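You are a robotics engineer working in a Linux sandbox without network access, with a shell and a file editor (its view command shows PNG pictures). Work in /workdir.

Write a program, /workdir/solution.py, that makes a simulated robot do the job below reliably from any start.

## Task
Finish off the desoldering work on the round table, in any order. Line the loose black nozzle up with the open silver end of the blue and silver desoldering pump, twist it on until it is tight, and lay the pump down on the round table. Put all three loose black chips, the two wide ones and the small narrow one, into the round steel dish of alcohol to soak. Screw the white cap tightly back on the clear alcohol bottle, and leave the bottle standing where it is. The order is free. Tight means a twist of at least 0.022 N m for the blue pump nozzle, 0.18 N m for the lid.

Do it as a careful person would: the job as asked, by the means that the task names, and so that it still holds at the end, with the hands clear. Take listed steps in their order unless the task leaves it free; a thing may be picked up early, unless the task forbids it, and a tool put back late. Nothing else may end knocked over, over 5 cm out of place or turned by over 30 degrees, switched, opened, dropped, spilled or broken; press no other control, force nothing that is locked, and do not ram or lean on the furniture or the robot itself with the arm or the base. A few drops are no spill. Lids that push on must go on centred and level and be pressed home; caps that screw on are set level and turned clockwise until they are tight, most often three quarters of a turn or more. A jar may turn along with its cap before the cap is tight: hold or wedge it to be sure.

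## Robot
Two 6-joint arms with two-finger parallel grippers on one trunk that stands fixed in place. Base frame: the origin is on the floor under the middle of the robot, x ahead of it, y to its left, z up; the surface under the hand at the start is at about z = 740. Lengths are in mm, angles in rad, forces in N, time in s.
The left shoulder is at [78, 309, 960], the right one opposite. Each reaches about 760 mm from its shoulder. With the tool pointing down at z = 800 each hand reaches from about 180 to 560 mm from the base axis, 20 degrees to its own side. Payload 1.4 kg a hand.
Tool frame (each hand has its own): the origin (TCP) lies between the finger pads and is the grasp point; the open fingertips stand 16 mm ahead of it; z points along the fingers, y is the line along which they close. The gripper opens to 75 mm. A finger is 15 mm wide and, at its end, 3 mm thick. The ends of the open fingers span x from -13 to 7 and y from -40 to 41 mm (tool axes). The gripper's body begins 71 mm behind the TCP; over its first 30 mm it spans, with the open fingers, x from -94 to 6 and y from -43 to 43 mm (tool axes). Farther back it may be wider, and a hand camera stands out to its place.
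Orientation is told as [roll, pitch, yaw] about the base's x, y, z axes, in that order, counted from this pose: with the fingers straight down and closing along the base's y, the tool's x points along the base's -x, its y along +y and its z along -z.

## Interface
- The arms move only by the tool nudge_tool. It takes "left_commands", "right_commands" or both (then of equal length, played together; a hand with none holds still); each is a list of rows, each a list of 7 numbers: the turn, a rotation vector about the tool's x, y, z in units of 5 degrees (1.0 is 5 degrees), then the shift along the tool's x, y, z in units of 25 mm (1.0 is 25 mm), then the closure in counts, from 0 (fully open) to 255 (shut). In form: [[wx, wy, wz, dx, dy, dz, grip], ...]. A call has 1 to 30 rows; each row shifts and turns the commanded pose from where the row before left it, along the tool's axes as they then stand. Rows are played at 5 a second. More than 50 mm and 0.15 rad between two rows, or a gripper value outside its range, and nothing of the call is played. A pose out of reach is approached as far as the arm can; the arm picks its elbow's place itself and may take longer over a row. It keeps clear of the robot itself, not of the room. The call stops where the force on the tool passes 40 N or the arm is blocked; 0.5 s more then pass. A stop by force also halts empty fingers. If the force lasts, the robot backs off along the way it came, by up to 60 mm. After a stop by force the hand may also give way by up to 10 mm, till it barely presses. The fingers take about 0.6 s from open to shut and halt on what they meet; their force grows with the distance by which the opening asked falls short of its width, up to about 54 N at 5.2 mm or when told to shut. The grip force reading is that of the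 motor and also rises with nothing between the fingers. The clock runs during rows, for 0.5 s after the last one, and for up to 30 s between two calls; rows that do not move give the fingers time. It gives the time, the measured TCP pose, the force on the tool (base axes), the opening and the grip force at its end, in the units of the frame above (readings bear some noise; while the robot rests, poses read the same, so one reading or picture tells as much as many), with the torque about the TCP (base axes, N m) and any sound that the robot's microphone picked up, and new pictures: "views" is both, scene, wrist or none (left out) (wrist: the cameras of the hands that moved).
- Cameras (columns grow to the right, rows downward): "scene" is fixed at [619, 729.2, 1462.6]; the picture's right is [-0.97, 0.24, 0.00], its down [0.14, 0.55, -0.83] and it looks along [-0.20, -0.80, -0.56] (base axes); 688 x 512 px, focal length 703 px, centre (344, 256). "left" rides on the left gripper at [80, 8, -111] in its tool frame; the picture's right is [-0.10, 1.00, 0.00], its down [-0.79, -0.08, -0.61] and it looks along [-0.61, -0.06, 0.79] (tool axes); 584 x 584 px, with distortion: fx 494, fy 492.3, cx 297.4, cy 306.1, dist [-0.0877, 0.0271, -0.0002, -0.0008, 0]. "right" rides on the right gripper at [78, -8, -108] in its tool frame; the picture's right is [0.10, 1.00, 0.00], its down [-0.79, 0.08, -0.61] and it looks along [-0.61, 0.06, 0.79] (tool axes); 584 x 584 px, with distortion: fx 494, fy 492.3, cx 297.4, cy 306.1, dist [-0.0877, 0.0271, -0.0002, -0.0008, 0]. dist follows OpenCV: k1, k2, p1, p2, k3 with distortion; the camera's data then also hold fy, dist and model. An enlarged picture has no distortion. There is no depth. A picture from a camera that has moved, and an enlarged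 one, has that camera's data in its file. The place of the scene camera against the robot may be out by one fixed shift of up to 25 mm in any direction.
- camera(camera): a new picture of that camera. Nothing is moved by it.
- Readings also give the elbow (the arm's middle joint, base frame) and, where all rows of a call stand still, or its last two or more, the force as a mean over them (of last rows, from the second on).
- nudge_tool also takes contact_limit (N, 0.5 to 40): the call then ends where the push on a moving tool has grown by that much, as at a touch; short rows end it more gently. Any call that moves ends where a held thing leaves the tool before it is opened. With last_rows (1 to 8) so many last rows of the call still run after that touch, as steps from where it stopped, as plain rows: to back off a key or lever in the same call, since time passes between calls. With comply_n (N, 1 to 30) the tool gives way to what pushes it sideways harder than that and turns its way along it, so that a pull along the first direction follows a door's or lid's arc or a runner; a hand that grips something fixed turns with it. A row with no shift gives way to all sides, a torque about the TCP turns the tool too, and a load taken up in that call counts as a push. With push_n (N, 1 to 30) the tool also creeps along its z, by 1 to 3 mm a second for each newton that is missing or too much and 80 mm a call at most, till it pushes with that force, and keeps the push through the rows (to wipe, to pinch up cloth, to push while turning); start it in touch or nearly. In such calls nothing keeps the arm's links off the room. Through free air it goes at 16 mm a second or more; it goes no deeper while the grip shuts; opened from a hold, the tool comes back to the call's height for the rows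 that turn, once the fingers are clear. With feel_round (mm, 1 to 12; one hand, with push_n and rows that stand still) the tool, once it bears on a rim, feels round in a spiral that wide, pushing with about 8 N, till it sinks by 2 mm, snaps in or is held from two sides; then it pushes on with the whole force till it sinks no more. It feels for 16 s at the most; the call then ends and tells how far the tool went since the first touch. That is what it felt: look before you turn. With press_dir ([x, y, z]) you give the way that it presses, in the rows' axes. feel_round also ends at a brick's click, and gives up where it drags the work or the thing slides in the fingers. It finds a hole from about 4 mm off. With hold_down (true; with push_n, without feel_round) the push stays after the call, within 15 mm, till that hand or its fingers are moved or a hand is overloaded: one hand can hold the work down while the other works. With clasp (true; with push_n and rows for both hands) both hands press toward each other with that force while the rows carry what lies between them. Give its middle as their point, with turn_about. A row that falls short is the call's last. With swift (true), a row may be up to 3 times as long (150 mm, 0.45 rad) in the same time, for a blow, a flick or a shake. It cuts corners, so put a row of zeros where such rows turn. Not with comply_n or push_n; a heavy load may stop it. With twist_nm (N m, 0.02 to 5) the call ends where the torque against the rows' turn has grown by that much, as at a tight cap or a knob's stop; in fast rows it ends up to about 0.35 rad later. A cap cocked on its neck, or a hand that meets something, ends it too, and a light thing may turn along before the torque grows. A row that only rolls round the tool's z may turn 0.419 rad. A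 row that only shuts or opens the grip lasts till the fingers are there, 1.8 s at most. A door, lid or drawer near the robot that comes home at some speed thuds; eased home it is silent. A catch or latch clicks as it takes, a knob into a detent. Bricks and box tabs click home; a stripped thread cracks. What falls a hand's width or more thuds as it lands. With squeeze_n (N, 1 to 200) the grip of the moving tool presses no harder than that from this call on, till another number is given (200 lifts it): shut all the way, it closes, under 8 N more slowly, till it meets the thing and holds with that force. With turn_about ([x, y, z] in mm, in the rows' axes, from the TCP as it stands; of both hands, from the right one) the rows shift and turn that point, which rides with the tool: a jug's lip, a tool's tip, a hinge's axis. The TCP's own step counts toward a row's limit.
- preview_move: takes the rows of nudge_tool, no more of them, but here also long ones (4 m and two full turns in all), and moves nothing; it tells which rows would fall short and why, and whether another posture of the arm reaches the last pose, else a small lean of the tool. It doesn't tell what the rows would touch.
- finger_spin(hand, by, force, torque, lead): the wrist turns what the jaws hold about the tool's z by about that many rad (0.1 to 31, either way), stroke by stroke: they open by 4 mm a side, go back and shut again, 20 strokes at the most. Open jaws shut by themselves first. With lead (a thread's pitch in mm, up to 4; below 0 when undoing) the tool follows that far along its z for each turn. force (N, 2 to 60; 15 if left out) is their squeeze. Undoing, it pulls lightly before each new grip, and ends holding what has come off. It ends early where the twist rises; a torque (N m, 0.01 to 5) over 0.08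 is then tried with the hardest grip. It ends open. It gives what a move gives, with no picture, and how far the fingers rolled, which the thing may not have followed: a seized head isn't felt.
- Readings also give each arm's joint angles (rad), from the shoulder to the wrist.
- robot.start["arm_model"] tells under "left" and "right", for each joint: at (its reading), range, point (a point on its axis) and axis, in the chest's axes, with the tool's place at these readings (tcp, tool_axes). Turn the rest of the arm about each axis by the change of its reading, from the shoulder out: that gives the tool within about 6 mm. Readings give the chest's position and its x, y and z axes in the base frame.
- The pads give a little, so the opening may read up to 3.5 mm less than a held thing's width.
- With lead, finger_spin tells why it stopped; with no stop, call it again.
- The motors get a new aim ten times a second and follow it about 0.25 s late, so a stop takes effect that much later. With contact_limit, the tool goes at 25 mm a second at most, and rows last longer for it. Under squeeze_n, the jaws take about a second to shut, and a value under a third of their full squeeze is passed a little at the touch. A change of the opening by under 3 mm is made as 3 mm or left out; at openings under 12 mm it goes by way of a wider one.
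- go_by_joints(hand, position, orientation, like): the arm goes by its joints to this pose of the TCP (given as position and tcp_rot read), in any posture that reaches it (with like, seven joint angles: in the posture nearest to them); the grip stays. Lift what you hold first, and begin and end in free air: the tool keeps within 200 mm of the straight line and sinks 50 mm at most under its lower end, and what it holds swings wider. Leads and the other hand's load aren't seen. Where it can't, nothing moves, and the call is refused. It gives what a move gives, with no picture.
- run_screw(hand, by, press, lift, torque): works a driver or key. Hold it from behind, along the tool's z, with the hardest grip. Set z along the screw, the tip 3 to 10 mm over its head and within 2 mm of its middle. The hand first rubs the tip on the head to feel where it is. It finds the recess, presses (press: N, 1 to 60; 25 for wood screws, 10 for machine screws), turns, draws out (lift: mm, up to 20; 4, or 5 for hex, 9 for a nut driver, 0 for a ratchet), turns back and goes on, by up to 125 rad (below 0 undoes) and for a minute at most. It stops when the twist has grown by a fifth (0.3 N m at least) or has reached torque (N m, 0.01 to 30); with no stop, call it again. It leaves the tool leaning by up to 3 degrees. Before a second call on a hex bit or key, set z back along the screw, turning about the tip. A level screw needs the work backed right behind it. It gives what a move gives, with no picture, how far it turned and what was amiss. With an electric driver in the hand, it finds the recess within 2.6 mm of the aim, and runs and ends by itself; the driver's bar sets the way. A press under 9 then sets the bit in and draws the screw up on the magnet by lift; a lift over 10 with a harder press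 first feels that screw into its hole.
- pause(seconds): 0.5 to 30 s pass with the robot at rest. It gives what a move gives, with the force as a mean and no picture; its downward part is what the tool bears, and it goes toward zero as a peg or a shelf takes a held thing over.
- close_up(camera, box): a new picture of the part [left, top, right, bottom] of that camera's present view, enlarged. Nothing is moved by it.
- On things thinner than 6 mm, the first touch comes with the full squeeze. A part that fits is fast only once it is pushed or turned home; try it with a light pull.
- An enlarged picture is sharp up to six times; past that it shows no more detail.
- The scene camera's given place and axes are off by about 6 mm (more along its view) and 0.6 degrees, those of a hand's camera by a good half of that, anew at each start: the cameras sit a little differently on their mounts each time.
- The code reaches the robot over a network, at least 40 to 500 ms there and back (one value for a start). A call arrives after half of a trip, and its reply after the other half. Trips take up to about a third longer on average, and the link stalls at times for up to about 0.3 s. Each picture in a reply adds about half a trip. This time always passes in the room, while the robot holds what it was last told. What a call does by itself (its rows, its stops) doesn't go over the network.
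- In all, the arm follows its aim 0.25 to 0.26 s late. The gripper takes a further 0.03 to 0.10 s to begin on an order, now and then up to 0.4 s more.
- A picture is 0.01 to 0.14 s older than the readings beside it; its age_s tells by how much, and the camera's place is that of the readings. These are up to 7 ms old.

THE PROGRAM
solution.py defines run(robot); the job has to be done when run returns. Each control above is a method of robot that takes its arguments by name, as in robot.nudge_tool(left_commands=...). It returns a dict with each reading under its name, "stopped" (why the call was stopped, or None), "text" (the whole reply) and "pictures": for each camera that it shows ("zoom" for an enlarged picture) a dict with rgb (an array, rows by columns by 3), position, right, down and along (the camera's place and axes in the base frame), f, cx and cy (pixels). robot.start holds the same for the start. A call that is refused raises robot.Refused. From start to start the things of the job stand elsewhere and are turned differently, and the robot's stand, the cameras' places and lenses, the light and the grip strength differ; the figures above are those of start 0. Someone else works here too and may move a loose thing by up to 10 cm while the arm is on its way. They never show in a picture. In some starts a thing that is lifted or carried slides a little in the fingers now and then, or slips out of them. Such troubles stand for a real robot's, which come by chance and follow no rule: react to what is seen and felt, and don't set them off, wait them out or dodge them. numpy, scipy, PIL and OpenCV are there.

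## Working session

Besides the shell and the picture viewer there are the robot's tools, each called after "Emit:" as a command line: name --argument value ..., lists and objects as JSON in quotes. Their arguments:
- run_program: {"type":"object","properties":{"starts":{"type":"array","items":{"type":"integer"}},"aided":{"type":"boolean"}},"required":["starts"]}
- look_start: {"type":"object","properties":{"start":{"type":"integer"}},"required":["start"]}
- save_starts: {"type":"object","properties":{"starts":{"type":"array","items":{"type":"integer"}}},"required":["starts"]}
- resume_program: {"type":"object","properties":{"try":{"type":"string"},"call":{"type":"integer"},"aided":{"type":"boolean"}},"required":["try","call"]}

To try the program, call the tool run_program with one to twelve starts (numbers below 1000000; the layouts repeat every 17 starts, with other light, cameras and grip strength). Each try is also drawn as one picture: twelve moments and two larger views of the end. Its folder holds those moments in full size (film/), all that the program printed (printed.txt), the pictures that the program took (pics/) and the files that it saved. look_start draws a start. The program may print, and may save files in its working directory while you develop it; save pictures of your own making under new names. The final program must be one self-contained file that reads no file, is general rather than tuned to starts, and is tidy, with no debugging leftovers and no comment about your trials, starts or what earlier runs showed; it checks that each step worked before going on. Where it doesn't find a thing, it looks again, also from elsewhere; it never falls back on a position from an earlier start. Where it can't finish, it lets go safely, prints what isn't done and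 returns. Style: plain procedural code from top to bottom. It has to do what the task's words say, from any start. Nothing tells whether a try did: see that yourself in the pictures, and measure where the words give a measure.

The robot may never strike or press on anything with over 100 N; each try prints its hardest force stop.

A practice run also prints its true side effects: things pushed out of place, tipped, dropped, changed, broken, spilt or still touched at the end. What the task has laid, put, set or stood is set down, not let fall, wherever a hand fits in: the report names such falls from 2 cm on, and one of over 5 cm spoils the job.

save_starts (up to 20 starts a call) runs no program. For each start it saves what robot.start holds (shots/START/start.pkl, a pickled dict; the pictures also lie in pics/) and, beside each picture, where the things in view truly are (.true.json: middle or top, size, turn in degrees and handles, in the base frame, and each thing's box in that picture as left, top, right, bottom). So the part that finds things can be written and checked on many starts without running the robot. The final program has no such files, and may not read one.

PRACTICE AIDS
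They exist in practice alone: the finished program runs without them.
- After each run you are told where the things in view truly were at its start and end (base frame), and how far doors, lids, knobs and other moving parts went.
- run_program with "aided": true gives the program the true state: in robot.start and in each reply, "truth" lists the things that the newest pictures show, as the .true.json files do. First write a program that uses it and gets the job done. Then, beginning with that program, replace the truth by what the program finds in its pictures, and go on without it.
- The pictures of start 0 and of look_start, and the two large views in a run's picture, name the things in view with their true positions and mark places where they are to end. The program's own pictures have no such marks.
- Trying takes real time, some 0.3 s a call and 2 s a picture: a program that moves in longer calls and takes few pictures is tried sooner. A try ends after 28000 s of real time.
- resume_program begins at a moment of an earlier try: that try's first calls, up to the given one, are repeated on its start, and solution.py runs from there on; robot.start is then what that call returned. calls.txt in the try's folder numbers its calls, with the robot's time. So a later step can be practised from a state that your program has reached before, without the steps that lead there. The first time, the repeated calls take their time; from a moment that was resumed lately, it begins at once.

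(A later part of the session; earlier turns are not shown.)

Emit:
run_program --starts '[522,523,524,525,526,527,528,529,530,531,532,533]'

```text
start 522: the program ran to its end; ended at 821 s after 432 calls; force stops 0; side effects: none; picture: runs/049_start522/film.png
truly, at the start (base frame, mm): alcohol bottle middle [473.0, 158.0, 806.0], turned -89.0 degrees; salvaged KVM3618T driver chip middle [423.0, -198.0, 742.0], turned -39.0 degrees; wash dish middle [490.0, -101.0, 763.0], turned 24.0 degrees; salvaged KVM3618 driver chip middle [452.0, -245.0, 742.0], turned -88.0 degrees; logic chip middle [385.0, -139.0, 743.0], turned 55.0 degrees; blue desoldering pump middle [384.0, -14.0, 750.0], turned -52.0 degrees; round table top [530.0, -35.0, 740.0], turned -45.0 degrees; blue pump nozzle middle [332.0, -120.0, 753.0], turned -45.0 degrees; blue pump release button middle [395.0, -6.0, 761.0], slid to -0.0 (shut 0.0, open 2.0); lid middle [290.0, 35.0, 748.0], turned -45.0 degrees; blue pump plunger middle [434.0, 24.0, 753.0], slid to -0.0 (shut 0.0, open 26.0); blue soldering iron middle [624.0, -232.0, 755.0], turned -97.0 degrees; white pocket screwdriver middle [650.0, -110.0, 746.0], turned 174.0 degrees
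truly, at the end (base frame, mm): alcohol bottle middle [474.0, 156.0, 806.0], turned -87.0 degrees; wash dish middle [490.0, -101.0, 763.0], turned 24.0 degrees; blue desoldering pump middle [383.0, -16.0, 750.0], turned -50.0 degrees; round table top [530.0, -35.0, 740.0], turned -45.0 degrees
truly, parts that move: blue pump release button slides from 0 (shut) to 2 (open) mm: -0 at the start, -0 to -0 on the way, -0 at the end; blue pump plunger slides from 0 (shut) to 26 (open) mm: -0 at the start, -0 to -0 on the way, -0 at the end; green pump plunger slides from 0 (shut) to 26 (open) mm: -0 at the start, -0 to -0 on the way, -0 at the end
An attempt to screw the nozzle on the pump failed: the pump slipped out of the left hand.
An attempt to put a wide chip into the dish failed: the fingers missed the wide chip.
All steps are done.

start 523: the program ran to its end; ended at 853 s after 404 calls; force stops 0; side effects: none; picture: runs/049_start523/film.png
truly, at the start (base frame, mm): alcohol bottle middle [496.0, 276.0, 806.0], turned 62.0 degrees; salvaged KVM3618T driver chip middle [509.0, 40.0, 742.0], turned -158.0 degrees; wash dish middle [552.0, -28.0, 763.0], turned -45.0 degrees; salvaged KVM3618 driver chip middle [502.0, -129.0, 742.0], turned 48.0 degrees; logic chip middle [512.0, -86.0, 743.0], turned -45.0 degrees; blue desoldering pump middle [419.0, 92.0, 750.0], turned -52.0 degrees; round table top [566.0, 71.0, 740.0], turned -45.0 degrees; blue pump nozzle middle [368.0, -14.0, 753.0], turned -45.0 degrees; lid middle [325.0, 141.0, 748.0], turned -45.0 degrees; blue pump release button middle [430.0, 100.0, 761.0], slid to -0.0 (shut 0.0, open 2.0); blue pump plunger middle [469.0, 130.0, 753.0], slid to -0.0 (shut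 0.0, open 26.0)
truly, at the end (base frame, mm): alcohol bottle middle [498.0, 279.0, 806.0], turned 60.0 degrees; wash dish middle [552.0, -28.0, 763.0], turned -45.0 degrees; salvaged KVM3618 driver chip middle [565.0, -15.0, 749.0], turned 136.0 degrees; logic chip middle [539.0, -7.0, 747.0], turned -102.0 degrees; blue desoldering pump middle [421.0, 92.0, 750.0], turned -54.0 degrees; round table top [566.0, 71.0, 740.0], turned -45.0 degrees; lid middle [498.0, 279.0, 868.0], turned -3.0 degrees
truly, parts that move: blue pump release button slides from 0 (shut) to 2 (open) mm: -0 at the start, -0 to -0 on the way, -0 at the end; blue pump plunger slides from 0 (shut) to 26 (open) mm: -0 at the start, -0 to -0 on the way, -0 at the end; green pump plunger slides from 0 (shut) to 26 (open) mm: -0 at the start, -0 to -0 on the way, -0 at the end
An attempt to put a wide chip into the dish failed: the fingers missed the wide chip.
All steps are done.

start 524: the program ran to its end; ended at 636 s after 310 calls; force stops 0; side effects: none; picture: runs/049_start524/film.png
truly, at the start (base frame, mm): alcohol bottle middle [359.0, 146.0, 806.0], turned 79.0 degrees; salvaged KVM3618T driver chip middle [448.0, -232.0, 742.0], turned 119.0 degrees; wash dish middle [481.0, -99.0, 763.0], turned -45.0 degrees; salvaged KVM3618 driver chip middle [365.0, -86.0, 742.0], turned 135.0 degrees; logic chip middle [417.0, -20.0, 743.0], turned -144.0 degrees; blue desoldering pump middle [348.0, 21.0, 750.0], turned -52.0 degrees; round table top [495.0, 0.0, 740.0], turned -45.0 degrees; blue pump release button middle [360.0, 30.0, 761.0], slid to -0.0 (shut 0.0, open 2.0); lid middle [255.0, 71.0, 748.0], turned -45.0 degrees; blue pump plunger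 middle [399.0, 60.0, 753.0], slid to -0.0 (shut 0.0, open 26.0); blue pump nozzle middle [297.0, -85.0, 753.0], turned -45.0 degrees; newspaper middle [586.0, 100.0, 744.0], its own corners [[427.0, 76.0, 740.0], [454.0, 46.0, 740.0], [652.0, 227.0, 740.0], [626.0, 256.0, 740.0]], 57% lying open; white pocket screwdriver middle [615.0, -74.0, 746.0], turned 174.0 degrees
truly, at the end (base frame, mm): alcohol bottle middle [358.0, 146.0, 806.0], turned 76.0 degrees; wash dish middle [481.0, -99.0, 763.0], turned -45.0 degrees; salvaged KVM3618 driver chip middle [492.0, -117.0, 746.0], turned -151.0 degrees; logic chip middle [462.0, -112.0, 747.0], turned 113.0 degrees; blue desoldering pump middle [350.0, 20.0, 750.0], turned -55.0 degrees; round table top [495.0, 0.0, 740.0], turned -45.0 degrees; lid middle [358.0, 146.0, 868.0], turned 40.0 degrees
truly, parts that move: blue pump release button slides from 0 (shut) to 2 (open) mm: -0 at the start, -0 to -0 on the way, -0 at the end; blue pump plunger slides from 0 (shut) to 26 (open) mm: -0 at the start, -0 to -0 on the way, -0 at the end
All steps are done.

start 525: the program ran to its end; ended at 580 s after 333 calls; force stops 0; side effects: none; picture: runs/049_start525/film.png
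truly, at the start (base frame, mm): alcohol bottle middle [428.0, 79.0, 806.0], turned -91.0 degrees; salvaged KVM3618T driver chip middle [509.0, -164.0, 742.0], turned 127.0 degrees; wash dish middle [574.0, -100.0, 763.0], turned -127.0 degrees; salvaged KVM3618 driver chip middle [554.0, -281.0, 742.0], turned -151.0 degrees; logic chip middle [485.0, -114.0, 743.0], turned 151.0 degrees; blue desoldering pump middle [454.0, -14.0, 750.0], turned -52.0 degrees; round table top [601.0, -35.0, 740.0], turned -45.0 degrees; blue pump nozzle middle [403.0, -120.0, 753.0], turned -45.0 degrees; lid middle [361.0, 35.0, 748.0], turned -45.0 degrees; blue pump plunger middle [505.0, 25.0, 753.0], slid to -0.0 (shut 0.0, open 26.0)
truly, at the end (base frame, mm): alcohol bottle middle [429.0, 78.0, 806.0], turned -98.0 degrees; salvaged KVM3618T driver chip middle [585.0, -109.0, 746.0], turned 49.0 degrees; wash dish middle [574.0, -100.0, 763.0], turned -127.0 degrees; logic chip middle [595.0, -89.0, 747.0], turned 140.0 degrees; blue desoldering pump middle [455.0, -11.0, 750.0], turned -51.0 degrees; round table top [601.0, -35.0, 740.0], turned -45.0 degrees
truly, parts that move: blue pump plunger slides from 0 (shut) to 26 (open) mm: -0 at the start, -0 to -0 on the way, -0 at the end; blue pump release button slides from 0 (shut) to 2 (open) mm: -0 at the start, -0 to -0 on the way, -0 at the end; green pump plunger slides from 0 (shut) to 26 (open) mm: -0 at the start, -0 to -0 on the way, -0 at the end
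All steps are done.

start 526: the program ran to its end; ended at 695 s after 356 calls; force stops 0; side effects: none; picture: runs/049_start526/film.png
truly, at the start (base frame, mm): alcohol bottle middle [486.0, 133.0, 806.0], turned 60.0 degrees; salvaged KVM3618T driver chip middle [589.0, -140.0, 742.0], turned -146.0 degrees; wash dish middle [513.0, -82.0, 763.0], turned 52.0 degrees; salvaged KVM3618 driver chip middle [538.0, -263.0, 742.0], turned -148.0 degrees; logic chip middle [467.0, -138.0, 743.0], turned -41.0 degrees; blue desoldering pump middle [454.0, -14.0, 750.0], turned -52.0 degrees; round table top [601.0, -35.0, 740.0], turned -45.0 degrees; blue pump nozzle middle [403.0, -120.0, 753.0], turned -45.0 degrees; lid middle [361.0, 35.0, 748.0], turned -45.0 degrees; blue pump plunger middle [505.0, 25.0, 753.0], slid to -0.0 (shut 0.0, open 26.0)
truly, at the end (base frame, mm): alcohol bottle middle [487.0, 130.0, 806.0], turned 59.0 degrees; wash dish middle [513.0, -82.0, 763.0], turned 52.0 degrees; logic chip middle [490.0, -93.0, 747.0], turned -81.0 degrees; blue desoldering pump middle [453.0, -8.0, 750.0], turned -51.0 degrees; round table top [601.0, -35.0, 740.0], turned -45.0 degrees
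truly, parts that move: blue pump plunger slides from 0 (shut) to 26 (open) mm: -0 at the start, -0 to -0 on the way, -0 at the end; blue pump release button slides from 0 (shut) to 2 (open) mm: -0 at the start, -0 to -0 on the way, -0 at the end; green pump plunger slides from 0 (shut) to 26 (open) mm: -0 at the start, -0 to -0 on the way, -0 at the end
All steps are done.

start 527: the program ran to its end; ended at 842 s after 379 calls; force stops 0; side effects: none; picture: runs/049_start527/film.png
truly, at the start (base frame, mm): alcohol bottle middle [421.0, 126.0, 806.0], turned 173.0 degrees; salvaged KVM3618T driver chip middle [370.0, -169.0, 742.0], turned -114.0 degrees; wash dish middle [484.0, -107.0, 763.0], turned 86.0 degrees; salvaged KVM3618 driver chip middle [461.0, -257.0, 742.0], turned -111.0 degrees; logic chip middle [423.0, -49.0, 743.0], turned 88.0 degrees; blue desoldering pump middle [384.0, -14.0, 750.0], turned -52.0 degrees; round table top [530.0, -35.0, 740.0], turned -45.0 degrees; lid middle [290.0, 35.0, 748.0], turned -45.0 degrees; blue pump release button middle [395.0, -6.0, 761.0], slid to -0.0 (shut 0.0, open 2.0); blue pump nozzle middle [332.0, -120.0, 753.0], turned -45.0 degrees; blue pump plunger middle [434.0, 24.0, 753.0], slid to -0.0 (shut 0.0, open 26.0); newspaper middle [621.0, 65.0, 744.0], its own corners [[462.0, 41.0, 740.0], [489.0, 11.0, 740.0], [687.0, 191.0, 740.0], [661.0, 221.0, 740.0]], 57% lying open; blue soldering iron middle [624.0, -232.0, 755.0], turned -97.0 degrees
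truly, at the end (base frame, mm): alcohol bottle middle [424.0, 121.0, 806.0], turned 175.0 degrees; wash dish middle [484.0, -108.0, 763.0], turned 86.0 degrees; logic chip middle [506.0, -114.0, 747.0], turned 98.0 degrees; blue desoldering pump middle [383.0, -12.0, 750.0], turned -53.0 degrees; round table top [530.0, -35.0, 740.0], turned -45.0 degrees
truly, parts that move: blue pump release button slides from 0 (shut) to 2 (open) mm: -0 at the start, -0 to -0 on the way, -0 at the end; blue pump plunger slides from 0 (shut) to 26 (open) mm: -0 at the start, -0 to -0 on the way, -0 at the end; green pump plunger slides from 0 (shut) to 26 (open) mm: -0 at the start, -0 to -0 on the way, -0 at the end
An attempt to put a wide chip into the dish failed: the wide chip is not where it was.
All steps are done.

start 528: the program ran to its end; ended at 695 s after 365 calls; force stops 0; side effects: none; picture: runs/049_start528/film.png
truly, at the start (base frame, mm): alcohol bottle middle [423.0, 144.0, 806.0], turned -93.0 degrees; salvaged KVM3618T driver chip middle [436.0, -72.0, 742.0], turned 137.0 degrees; wash dish middle [523.0, -94.0, 763.0], turned 147.0 degrees; salvaged KVM3618 driver chip middle [546.0, -265.0, 742.0], turned 69.0 degrees; logic chip middle [513.0, -216.0, 743.0], turned -60.0 degrees; blue desoldering pump middle [419.0, 21.0, 750.0], turned -52.0 degrees; round table top [566.0, 0.0, 740.0], turned -45.0 degrees; lid middle [325.0, 71.0, 748.0], turned -45.0 degrees; blue pump nozzle middle [368.0, -85.0, 753.0], turned -45.0 degrees; blue pump release button middle [430.0, 30.0, 761.0], slid to -0.0 (shut 0.0, open 2.0); blue pump plunger middle [469.0, 60.0, 753.0], slid to -0.0 (shut 0.0, open 26.0); newspaper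 middle [657.0, 100.0, 744.0], its own corners [[498.0, 76.0, 740.0], [524.0, 46.0, 740.0], [722.0, 227.0, 740.0], [697.0, 256.0, 740.0]], 57% lying open
truly, at the end (base frame, mm): alcohol bottle middle [423.0, 142.0, 806.0], turned -92.0 degrees; salvaged KVM3618T driver chip middle [523.0, -79.0, 746.0], turned 176.0 degrees; wash dish middle [523.0, -94.0, 763.0], turned 147.0 degrees; logic chip middle [548.0, -96.0, 747.0], turned -103.0 degrees; blue desoldering pump middle [419.0, 24.0, 750.0], turned -53.0 degrees; round table top [566.0, 0.0, 740.0], turned -45.0 degrees
truly, parts that move: blue pump release button slides from 0 (shut) to 2 (open) mm: -0 at the start, -0 to -0 on the way, -0 at the end; blue pump plunger slides from 0 (shut) to 26 (open) mm: -0 at the start, -0 to -0 on the way, -0 at the end; green pump plunger slides from 0 (shut) to 26 (open) mm: -0 at the start, -0 to -0 on the way, -0 at the end
An attempt to put a wide chip into the dish failed: the fingers missed the wide chip.
All steps are done.

start 529: the program ran to its end; ended at 677 s after 366 calls; force stops 0; side effects: none; picture: runs/049_start529/film.png
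truly, at the start (base frame, mm): alcohol bottle middle [402.0, 195.0, 806.0], turned 1.0 degrees; salvaged KVM3618T driver chip middle [372.0, -82.0, 742.0], turned 101.0 degrees; wash dish middle [481.0, -99.0, 763.0], turned -45.0 degrees; salvaged KVM3618 driver chip middle [408.0, -202.0, 742.0], turned -112.0 degrees; logic chip middle [383.0, -4.0, 743.0], turned -127.0 degrees; blue desoldering pump middle [348.0, 21.0, 750.0], turned -52.0 degrees; round table top [495.0, 0.0, 740.0], turned -45.0 degrees; blue pump nozzle middle [297.0, -85.0, 753.0], turned -45.0 degrees; blue pump release button middle [360.0, 30.0, 761.0], slid to -0.0 (shut 0.0, open 2.0); lid middle [255.0, 71.0, 748.0], turned -45.0 degrees; blue pump plunger middle [399.0, 60.0, 753.0], slid to -0.0 (shut 0.0, open 26.0); blue soldering iron middle [588.0, -197.0, 755.0], turned -97.0 degrees; white pocket screwdriver middle [615.0, -75.0, 746.0], turned 174.0 degrees; newspaper middle [586.0, 100.0, 744.0], its own corners [[427.0, 76.0, 740.0], [454.0, 46.0, 740.0], [652.0, 227.0, 740.0], [626.0, 256.0, 740.0]], 57% lying open
truly, at the end (base frame, mm): alcohol bottle middle [404.0, 195.0, 806.0], turned 1.0 degrees; wash dish middle [481.0, -99.0, 763.0], turned -45.0 degrees; logic chip middle [504.0, -87.0, 747.0], turned 126.0 degrees; blue desoldering pump middle [351.0, 21.0, 750.0], turned -55.0 degrees; round table top [495.0, 0.0, 740.0], turned -45.0 degrees; lid middle [404.0, 195.0, 868.0], turned 25.0 degrees
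truly, parts that move: blue pump release button slides from 0 (shut) to 2 (open) mm: -0 at the start, -0 to -0 on the way, -0 at the end; blue pump plunger slides from 0 (shut) to 26 (open) mm: -0 at the start, -0 to -0 on the way, -0 at the end; green pump plunger slides from 0 (shut) to 26 (open) mm: -0 at the start, -0 to -0 on the way, -0 at the end
An attempt to put the narrow chip into the dish failed: the narrow chip is not where it was.
All steps are done.

start 530: the program ran to its end; ended at 753 s after 398 calls; force stops 0; side effects: none; picture: runs/049_start530/film.png
truly, at the start (base frame, mm): alcohol bottle middle [450.0, 205.0, 806.0], turned -102.0 degrees; salvaged KVM3618T driver chip middle [406.0, -97.0, 742.0], turned -119.0 degrees; wash dish middle [465.0, 6.0, 763.0], turned 49.0 degrees; salvaged KVM3618 driver chip middle [482.0, -188.0, 742.0], turned -61.0 degrees; logic chip middle [454.0, -115.0, 743.0], turned 163.0 degrees; blue desoldering pump middle [384.0, 56.0, 750.0], turned -52.0 degrees; round table top [530.0, 35.0, 740.0], turned -45.0 degrees; blue pump nozzle middle [332.0, -49.0, 753.0], turned -45.0 degrees; blue pump release button middle [395.0, 65.0, 761.0], slid to -0.0 (shut 0.0, open 2.0); lid middle [290.0, 106.0, 748.0], turned -45.0 degrees; blue pump plunger middle [434.0, 95.0, 753.0], slid to -0.0 (shut 0.0, open 26.0)
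truly, at the end (base frame, mm): alcohol bottle middle [447.0, 199.0, 806.0], turned -109.0 degrees; salvaged KVM3618T driver chip middle [461.0, -11.0, 749.0], turned -16.0 degrees; wash dish middle [465.0, 6.0, 763.0], turned 49.0 degrees; blue desoldering pump middle [345.0, 15.0, 750.0], turned 7.0 degrees; round table top [530.0, 35.0, 740.0], turned -45.0 degrees; lid middle [447.0, 199.0, 868.0], turned 23.0 degrees
truly, parts that move: blue pump release button slides from 0 (shut) to 2 (open) mm: -0 at the start, -0 to -0 on the way, -0 at the end; blue pump plunger slides from 0 (shut) to 26 (open) mm: -0 at the start, -0 to -0 on the way, -0 at the end
An attempt to screw the nozzle on the pump failed: the pump slipped out of the left hand.
All steps are done.

start 531: the program ran to its end; ended at 1021 s after 517 calls; force stops 0; side effects: none; picture: runs/049_start531/film.png
truly, at the start (base frame, mm): alcohol bottle middle [402.0, 99.0, 806.0], turned 107.0 degrees; salvaged KVM3618T driver chip middle [404.0, -201.0, 742.0], turned 105.0 degrees; wash dish middle [462.0, -148.0, 763.0], turned 52.0 degrees; salvaged KVM3618 driver chip middle [492.0, -262.0, 742.0], turned -46.0 degrees; logic chip middle [431.0, -86.0, 743.0], turned 40.0 degrees; blue desoldering pump middle [384.0, -14.0, 750.0], turned -52.0 degrees; round table top [530.0, -35.0, 740.0], turned -45.0 degrees; blue pump nozzle middle [332.0, -120.0, 753.0], turned -45.0 degrees; blue pump release button middle [395.0, -6.0, 761.0], slid to -0.0 (shut 0.0, open 2.0); lid middle [290.0, 35.0, 748.0], turned -45.0 degrees; blue pump plunger middle [434.0, 24.0, 753.0], slid to -0.0 (shut 0.0, open 26.0); blue soldering iron middle [624.0, -232.0, 755.0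], turned -97.0 degrees; white pocket screwdriver middle [650.0, -110.0, 746.0], turned 174.0 degrees
truly, at the end (base frame, mm): alcohol bottle middle [404.0, 96.0, 806.0], turned 109.0 degrees; wash dish middle [462.0, -148.0, 763.0], turned 52.0 degrees; blue desoldering pump middle [372.0, -17.0, 750.0], turned -54.0 degrees; round table top [530.0, -35.0, 740.0], turned -45.0 degrees
truly, parts that move: blue pump release button slides from 0 (shut) to 2 (open) mm: -0 at the start, -0 to -0 on the way, -0 at the end; blue pump plunger slides from 0 (shut) to 26 (open) mm: -0 at the start, -0 to -0 on the way, -0 at the end
An attempt to screw the nozzle on the pump failed: the pump slipped out of the left hand.
An attempt to put a wide chip into the dish failed: the fingers missed the wide chip.
An attempt to screw the nozzle on the pump failed: the pump slipped out of the left hand.
All steps are done.

start 532: the program ran to its end; ended at 607 s after 327 calls; force stops 0; side effects: none; picture: runs/049_start532/film.png
truly, at the start (base frame, mm): alcohol bottle middle [449.0, 230.0, 806.0], turned -18.0 degrees; salvaged KVM3618T driver chip middle [506.0, -222.0, 742.0], turned -103.0 degrees; wash dish middle [437.0, -18.0, 763.0], turned -132.0 degrees; salvaged KVM3618 driver chip middle [470.0, -181.0, 742.0], turned 121.0 degrees; logic chip middle [476.0, -128.0, 743.0], turned 124.0 degrees; blue desoldering pump middle [384.0, 56.0, 750.0], turned -52.0 degrees; round table top [530.0, 36.0, 740.0], turned -45.0 degrees; blue pump nozzle middle [332.0, -49.0, 753.0], turned -45.0 degrees; blue pump release button middle [395.0, 65.0, 761.0], slid to -0.0 (shut 0.0, open 2.0); lid middle [290.0, 106.0, 748.0], turned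 -45.0 degrees; blue pump plunger middle [434.0, 95.0, 753.0], slid to -0.0 (shut 0.0, open 26.0); blue soldering iron middle [624.0, -161.0, 755.0], turned -97.0 degrees; white pocket screwdriver middle [650.0, -39.0, 746.0], turned 174.0 degrees
truly, at the end (base frame, mm): alcohol bottle middle [450.0, 231.0, 806.0], turned -18.0 degrees; wash dish middle [437.0, -18.0, 763.0], turned -132.0 degrees; blue desoldering pump middle [377.0, 58.0, 750.0], turned -53.0 degrees; round table top [530.0, 36.0, 740.0], turned -45.0 degrees; lid middle [450.0, 231.0, 868.0], turned 23.0 degrees
truly, parts that move: blue pump release button slides from 0 (shut) to 2 (open) mm: -0 at the start, -0 to -0 on the way, -0 at the end; blue pump plunger slides from 0 (shut) to 26 (open) mm: -0 at the start, -0 to -0 on the way, -0 at the end; green pump release button slides from 0 (shut) to 2 (open) mm: -0 at the start, -0 to -0 on the way, -0 at the end
All steps are done.

start 533: the program ran to its end; ended at 611 s after 336 calls; force stops 0; side effects: none; picture: runs/049_start533/film.png
truly, at the start (base frame, mm): alcohol bottle middle [415.0, 195.0, 806.0], turned 32.0 degrees; salvaged KVM3618T driver chip middle [455.0, -132.0, 742.0], turned -43.0 degrees; wash dish middle [467.0, -13.0, 763.0], turned 3.0 degrees; salvaged KVM3618 driver chip middle [489.0, -215.0, 742.0], turned -8.0 degrees; logic chip middle [374.0, -97.0, 743.0], turned -66.0 degrees; blue desoldering pump middle [384.0, 56.0, 750.0], turned -52.0 degrees; round table top [530.0, 36.0, 740.0], turned -45.0 degrees; blue pump nozzle middle [332.0, -49.0, 753.0], turned -45.0 degrees; blue pump release button middle [395.0, 65.0, 761.0], slid to -0.0 (shut 0.0, open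 2.0); lid middle [290.0, 106.0, 748.0], turned -45.0 degrees; blue pump plunger middle [434.0, 95.0, 753.0], slid to -0.0 (shut 0.0, open 26.0)
truly, at the end (base frame, mm): alcohol bottle middle [414.0, 191.0, 806.0], turned 35.0 degrees; wash dish middle [467.0, -13.0, 763.0], turned 3.0 degrees; logic chip middle [488.0, 8.0, 748.0], turned -50.0 degrees; blue desoldering pump middle [385.0, 56.0, 750.0], turned -49.0 degrees; round table top [530.0, 36.0, 740.0], turned -45.0 degrees; lid middle [414.0, 191.0, 868.0], turned 40.0 degrees
truly, parts that move: blue pump release button slides from 0 (shut) to 2 (open) mm: -0 at the start, -0 to -0 on the way, -0 at the end; blue pump plunger slides from 0 (shut) to 26 (open) mm: -0 at the start, -0 to -0 on the way, -0 at the end
All steps are done.
```

```bash
cd /workdir; python3 dev/ends.py 049; cat dev/ends.py; ls runs/049_start531 runs/049_start531/film; ls runs/049_start531/pics | wc -l
```

```text
import sys,glob,os,json,cv2,numpy as np
run=sys.argv[1]
A=[];B=[]
for d in sorted(glob.glob(f'runs/{run}_start*')):
    s=d.split('start')[1]
    f=sorted(glob.glob(d+'/film/*.png'))[-1]
    im=cv2.imread(f); h,w=im.shape[:2]
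    c=im[int(h*.3):int(h*.85),int(w*.2):int(w*.85)]
    c=cv2.resize(c,(520,330),interpolation=cv2.INTER_CUBIC); cv2.putText(c,s,(5,22),0,.8,(0,255,255),2); A.append(c)
    p=[q for q in sorted(glob.glob(d+'/pics/*.png')) if q.endswith(('right.png','left.png'))][-1]
    c=cv2.imread(p)[40:480,72:512]; c=cv2.resize(c,(390,390)); cv2.putText(c,s,(5,22),0,.8,(0,255,255),2); B.append(c)
def grid(L,n):
    while len(L)%n: L.append(np.zeros_like(L[0]))
    return np.vstack([np.hstack(L[i:i+n]) for i in range(0,len(L),n)])
cv2.imwrite(f'/tmp/end_{run}.png',grid(A,3)); cv2.imwrite(f'/tmp/dish_{run}.png',grid(B,4))
runs/049_start531:
calls.txt
film
film.png
pics
printed.txt
solution.py

runs/049_start531/film:
00_0s.png
01_38s.png
02_91s.png
03_131s.png
04_183s.png
05_228s.png
06_318s.png
07_407s.png
08_585s.png
09_807s.png
10_902s.png
11_1021s.png
268
```

View /tmp/end_049.png

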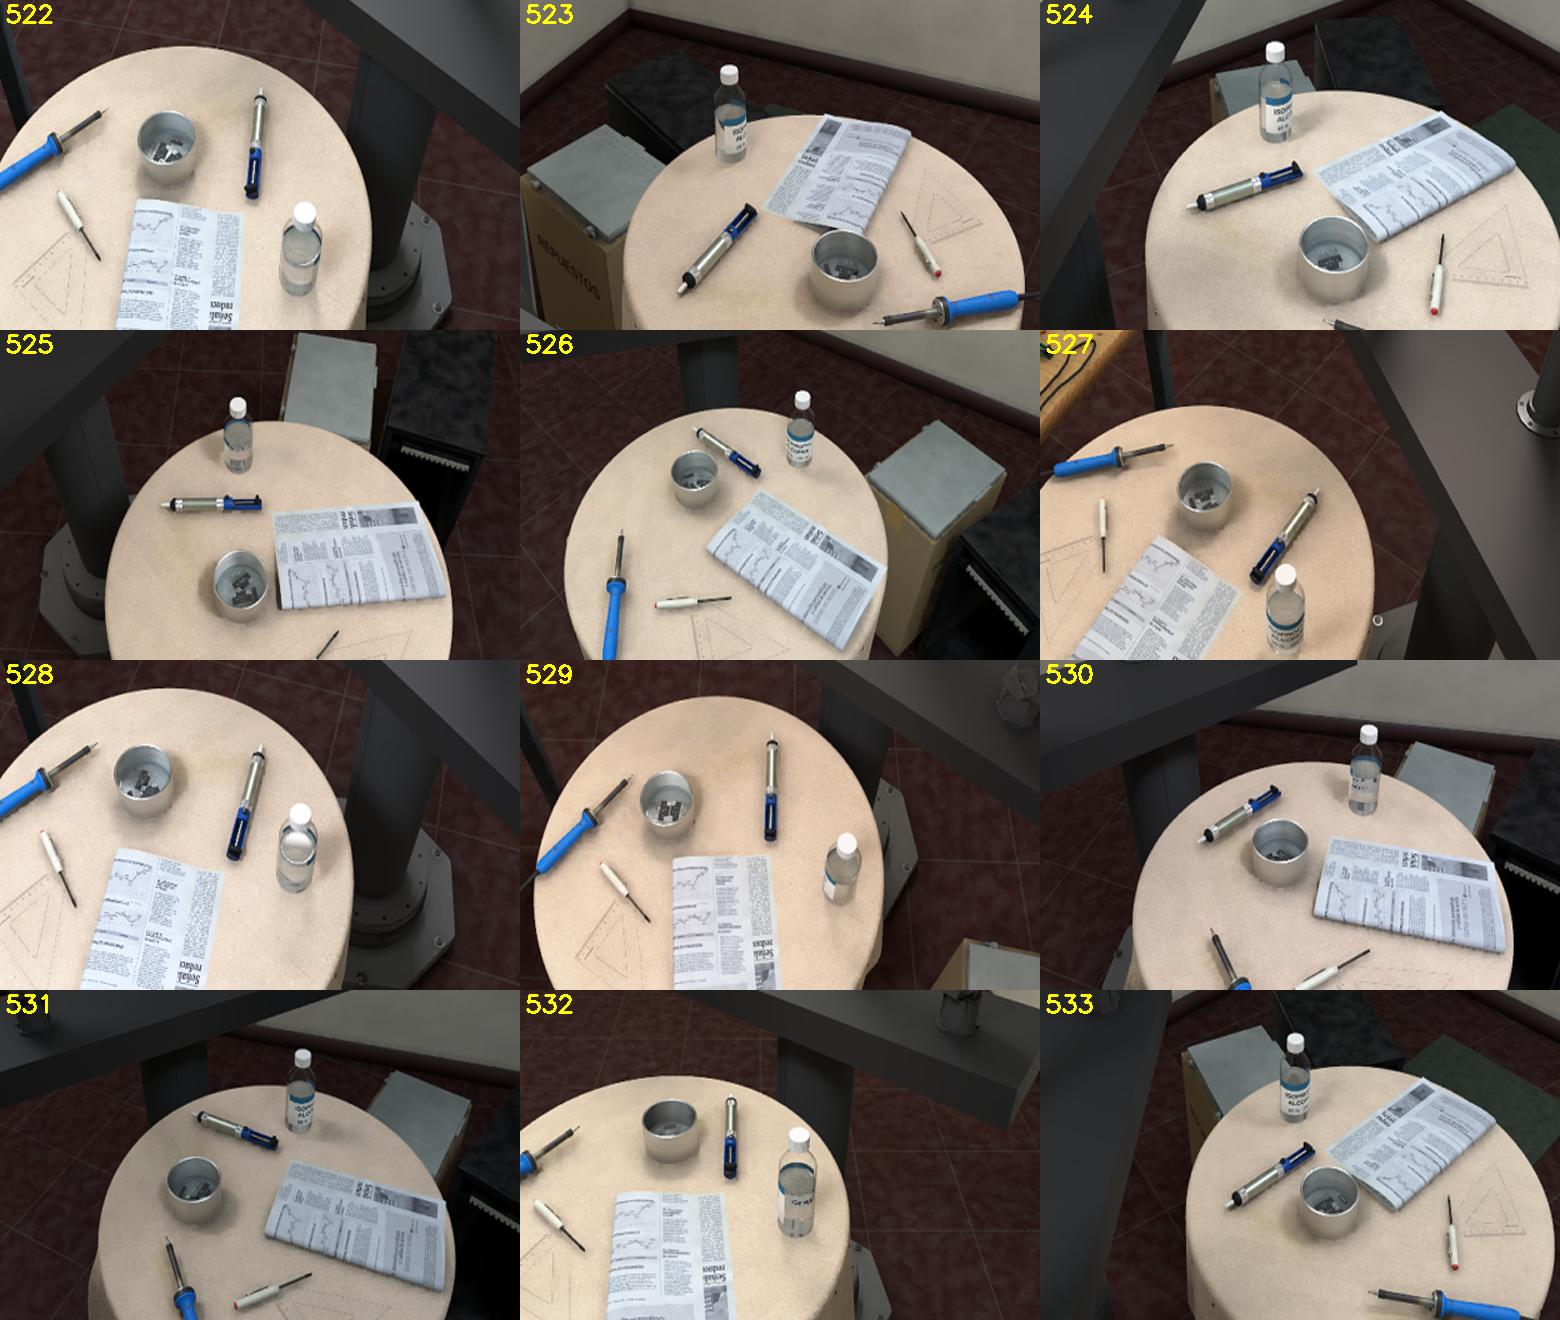

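View /tmp/dish_049.png

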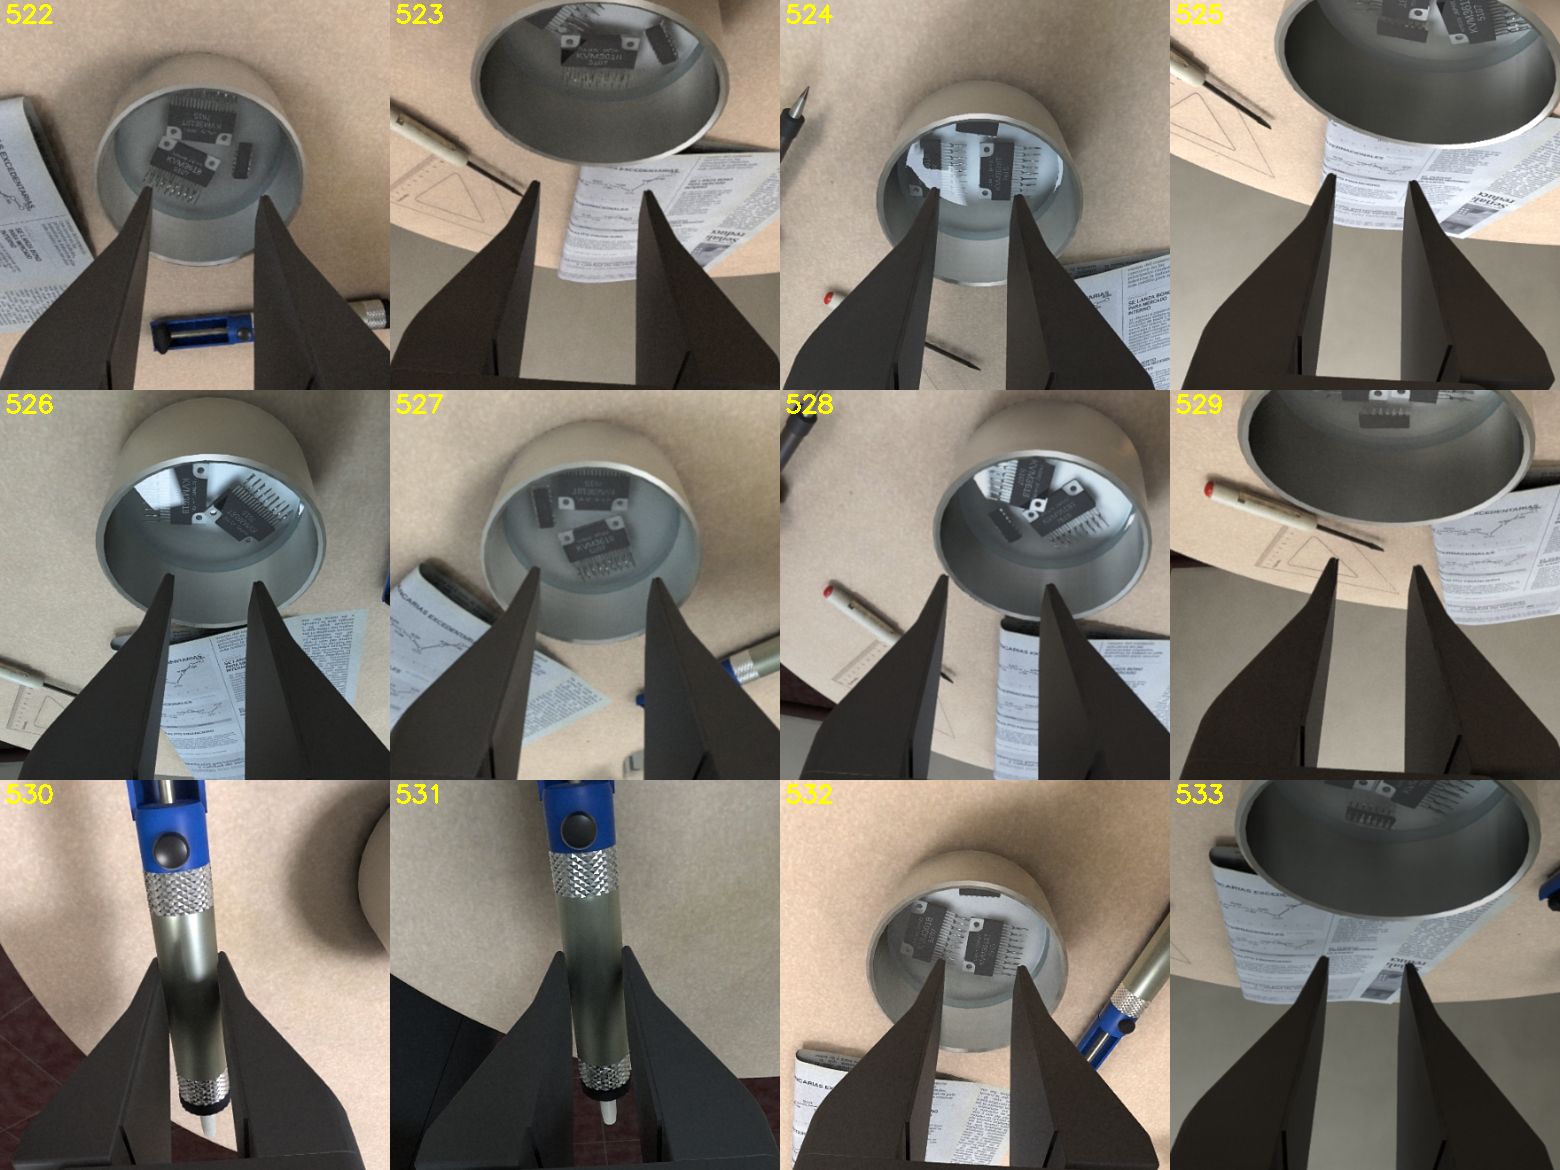

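```bash
cd /workdir; head -5 runs/049_start531/calls.txt | cut -c1-260; grep -n -i -E "left the|slip|stopp|thud" runs/049_start5{22,30,31}/calls.txt | cut -c1-300 | head -20; cat dev/p/*nozzle*.py dev/p/*pump*.py 2>/dev/null | head -330; ls dev/p
```

```text
1 3.2 s nudge_tool
2 6.8 s nudge_tool
3 7.0 s camera
4 7.3 s close_up
5 7.6 s close_up
# ---------------------------------------------------------------- the nozzle

NOZZLE_LEAN = 0.19                 # with this lean the wrist alone turns the fingertips about the upright
NOZZLE_TWIST = 0.05
MOUTH_HEIGHT = 206.0
NOZZLE_HOLD = hold_of(NOZZLE_LEAN, [1.5, 0, 16.5])


def upright_pose(hand, mouth, roll):
    """The pose in which a hand holds the pump upright with its silver end at a point."""
    rotation = attitude(bearing(hand, mouth) + roll, np.pi / 2)
    return mouth - rotation @ [PUMP_GRIP - PUMP_HALF, 0, 8], rotation


def holder_points():
    """Points all over a hand and the pump in it, in its tool frame."""
    return np.vstack([hand_points(35), list(product((-50, 0, 50, 115), (-12, 12), (-4, 20)))])


def plan_meeting(holder, turner):
    """Where the pump's mouth is to be held for the other hand to turn in long strokes, and the holder's roll."""
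    base, reaches = arms[turner]["points"][0], np.arange(280, 441, 20)
    strokes = [np.subtract(*stroke_range(turner, at_height(base + [reach, 0, 0], MOUTH_HEIGHT), NOZZLE_LEAN)) for reach in reaches]
    points, options = holder_points(), []
    for x, y, roll in product(np.arange(300, 461, 20), np.arange(-200, 201, 20), (-0.3, 0.0, 0.3)):
        mouth = at_height((x, y), MOUTH_HEIGHT)
        stroke = np.interp(norm((mouth - base)[:2]), reaches, strokes, 0, 0)
        position, rotation = upright_pose(holder, mouth, roll)
        if stroke > 1.5 and posture(holder, position, rotation, 0.12) is not None:
            free = room(placed_at(points, position, rotation), obstacles())
            options.append((3 * max(28 - free, 0) + max(100 - edge_room(mouth), 0) + 15 * max(3 - stroke, 0) + 10 * abs(roll), x, y, roll))
    if not options:
        raise Trouble("there is no room to hold the pump upright")
    _, x, y, roll = min(options)
    return at_height((x, y), MOUTH_HEIGHT), roll


def wait_aside(hand, begin, end):
    """Carry the nozzle level to a place over free table that is well off the other hand's way between two poses."""
    holder = other_than(hand)
    way = np.linspace(posture(holder, *begin), posture(holder, *end), 8)
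    swept = cKDTree(np.vstack([placed_at(holder_points(), *true_chain(holder, q)[:2]) for q in way])[:, :2])
    options = []
    for place, roll in product(table_places(0), (0.0, -0.8, 0.8, -1.5, 1.5)):
        position, rotation = aligned(arms[hand]["held"], bearing(hand, place) + roll, at_height(place, 55))
        points = placed_at(hand_and_load(hand), position, rotation)
        apart = swept.query(points[:, :2])[0].min()
        if apart > 30 and room(points, obstacles()) > 15:
            free = min(room(place[None], obstacles()), clutter_room(place[None]), edge_room(place) - 20, 50)
            options.append((4 * max(58 - apart, 0) - free + 5 * abs(roll), position, rotation))
    for _, position, rotation in sorted(options, key=lambda option: option[0]):
        if posture(hand, position, rotation) is not None:
            return travel(hand, position, rotation)
    raise Trouble("there is no room to wait with the nozzle")


def find_mouth(turner, mouth, yaws):
    """The middle and the axis of the upright pump's mouth, with or without the nozzle on it, from three sides."""
    top, shape = (0.0, SHAPES["mouth"]) if arms[turner]["held"] else (4.67, SHAPES["nozzle"] + SHAPES["mouth"][1:])
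    zooms = []
    for yaw in yaws:
        travel(turner, *aligned(NOZZLE_HOLD, yaw, mouth + 32 * UP))
        zooms.append(zoom_on(look(turner), mouth, 35))
    heights = mouth[2] - TABLE_Z + np.arange(-12, 13, 2.0)
    found = [(*find_rings(zooms, [(height + top, 9.5)], mouth, 12, 0.6), height) for height in heights]
    place, _, height = max(found, key=lambda entry: entry[1])
    mouth, axis, agree = fit_round(zooms, shape, at_height(place, height), UP, np.array([2, 2, 2, 0.1]))
    if agree < 0.55:
        raise Trouble("the pump's mouth was not found")
    return mouth, axis


def mouth_of(holder):
    """Where the mouth of the held pump is, and its axis, by the holder's readings."""
    position, rotation = tool_pose(holder)
    pump = arms[holder]["held"]
    return position + rotation @ pump["mouth"], rotation @ pump["bore"]


def note_mouth(holder, mouth, axis):
    position, rotation = tool_pose(holder)
    arms[holder]["held"].update(mouth=(mouth - position) @ rotation, bore=axis @ rotation)


def start_thread(holder, turner, nozzle, yaw):
    """Set the nozzle on the mouth and turn it until a light pull shows that the thread has taken."""
    for depth in (3, 5, 5, 7):
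        mouth, axis = mouth_of(holder)
        line(turner, *aligned(nozzle, yaw_of(turner), mouth + 20 * axis, axis))
        twist(turner, nozzle, mouth + 20 * axis, axis, yaw)
        view = look(turner)
        measure_hold(turner, view, nozzle, 1.0)
        mouth, axis, agree = fit_round([zoom_on(view, mouth, 35)], SHAPES["mouth"], mouth, axis, np.array([2, 2, 0.5, 0.02]))
        if agree < 0.5:
            raise Trouble("the pump's mouth is not where it was")
        note_mouth(holder, mouth, axis)
        line(turner, *aligned(nozzle, yaw, mouth + 5 * axis, axis), 5)
        settle(turner, *aligned(nozzle, yaw, mouth + 3 * axis, axis), 1.0)
        line(turner, *aligned(nozzle, yaw, mouth - depth * axis, axis), 2, touching=True)
        twist(turner, nozzle, mouth - depth * axis, axis, yaw - 1.4, NOZZLE_TWIST)
        line(turner, *aligned(nozzle, yaw_of(turner), mouth + 9 * axis, axis), 4, touching=True)
        if (foot_of(turner, nozzle) - mouth_of(holder)[0]) @ axis < 3.5:
            line(turner, *aligned(nozzle, yaw_of(turner), mouth, axis), 4, touching=True)
            return
    raise Trouble("the nozzle's thread does not take")


def grip_nozzle_on_pump(holder, turner, yaw):
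    """Bring the open fingers round the nozzle on the pump at a yaw, and shut them; lower down if they slide off."""
    for deeper in (0.0, 1.5, 3.0):
        mouth, axis = mouth_of(holder)
        twist(turner, NOZZLE_HOLD, mouth + 3 * axis, axis, yaw)
        zoom = zoom_on(look(turner), mouth, 35)
        foot, axis, agree = fit_round([zoom], SHAPES["nozzle"], mouth, axis, np.array([2, 2, 0.5, 0.02]))
        if agree < 0.6:
            raise Trouble("the nozzle is not on the pump")
        settle(turner, *aligned(NOZZLE_HOLD, yaw, foot - deeper * axis, axis), 1.0)
        set_grip(turner, 0, GRIPS["nozzle"][2])
        if abs(opening(turner) - GRIPS["nozzle"][0] + 0.7) < 2:
            return foot - deeper * axis, axis
        set_grip(turner, 40)
    raise Trouble("the fingers missed the nozzle on the pump")


def screw_on_nozzle():
    """Hold the pump upright in one hand and screw the nozzle on with the other, until a fresh grip cannot move it."""
    stand_up("nozzle")
    pump = thing_of("pump")
    way = best_way(pump, [(20 * abs(skew), (hand, np.pi + skew, 0.0)) for hand in HANDS for skew in (0, -0.12, 0.12, -0.24, 0.24)])
    holder, turner = way[0], other_than(way[0])
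    mouth, roll = plan_meeting(holder, turner)
    upright = upright_pose(holder, mouth, roll)
    if on_table("nozzle"):
        pick_up(thing_of("nozzle"), best_way(thing_of("nozzle"), any_yaw(turner, NOZZLE_LEAN)))
        wait_aside(turner, grasp_pose(pump, way), upright)
    pick_up(pump, way)
    travel(holder, *upright)
    settle(holder, *upright, 2.0, 3)
    first, last = stroke_range(turner, mouth, NOZZLE_LEAN)
    note_mouth(holder, *find_mouth(turner, mouth, np.linspace(last + 0.4, first, 3)))
    nozzle = arms[turner]["held"]
    if nozzle:
        start_thread(holder, turner, nozzle, first)
        arms[turner]["held"] = None
        twist(turner, nozzle, *mouth_of(holder), last, NOZZLE_TWIST)
    set_grip(turner, 40)
    for _ in range(int(10 / (first - last)) + 3):
        foot, axis = grip_nozzle_on_pump(holder, turner, first)
        tight = tightening_stroke(turner, NOZZLE_HOLD, foot, axis, (first, last), NOZZLE_TWIST, 0.35)
        set_grip(turner, 40)
        if tight:
            break
    draw_back(turner, 45)
    park(turner)
    set_down(holder)
    if not tight:
        raise Trouble("the nozzle did not get tight")
    state["sought"].remove("nozzle")


a_head.py
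b_kin.py
c_move.py
d_view.py
e_cloth.py
f_survey.py
g_find.py
h_fit.py
i_space.py
j_look.py
k_pick.py
l_screw.py
m_cap.py
n_nozzle.py
o_chips.py
p_run.py
y_log.py
```

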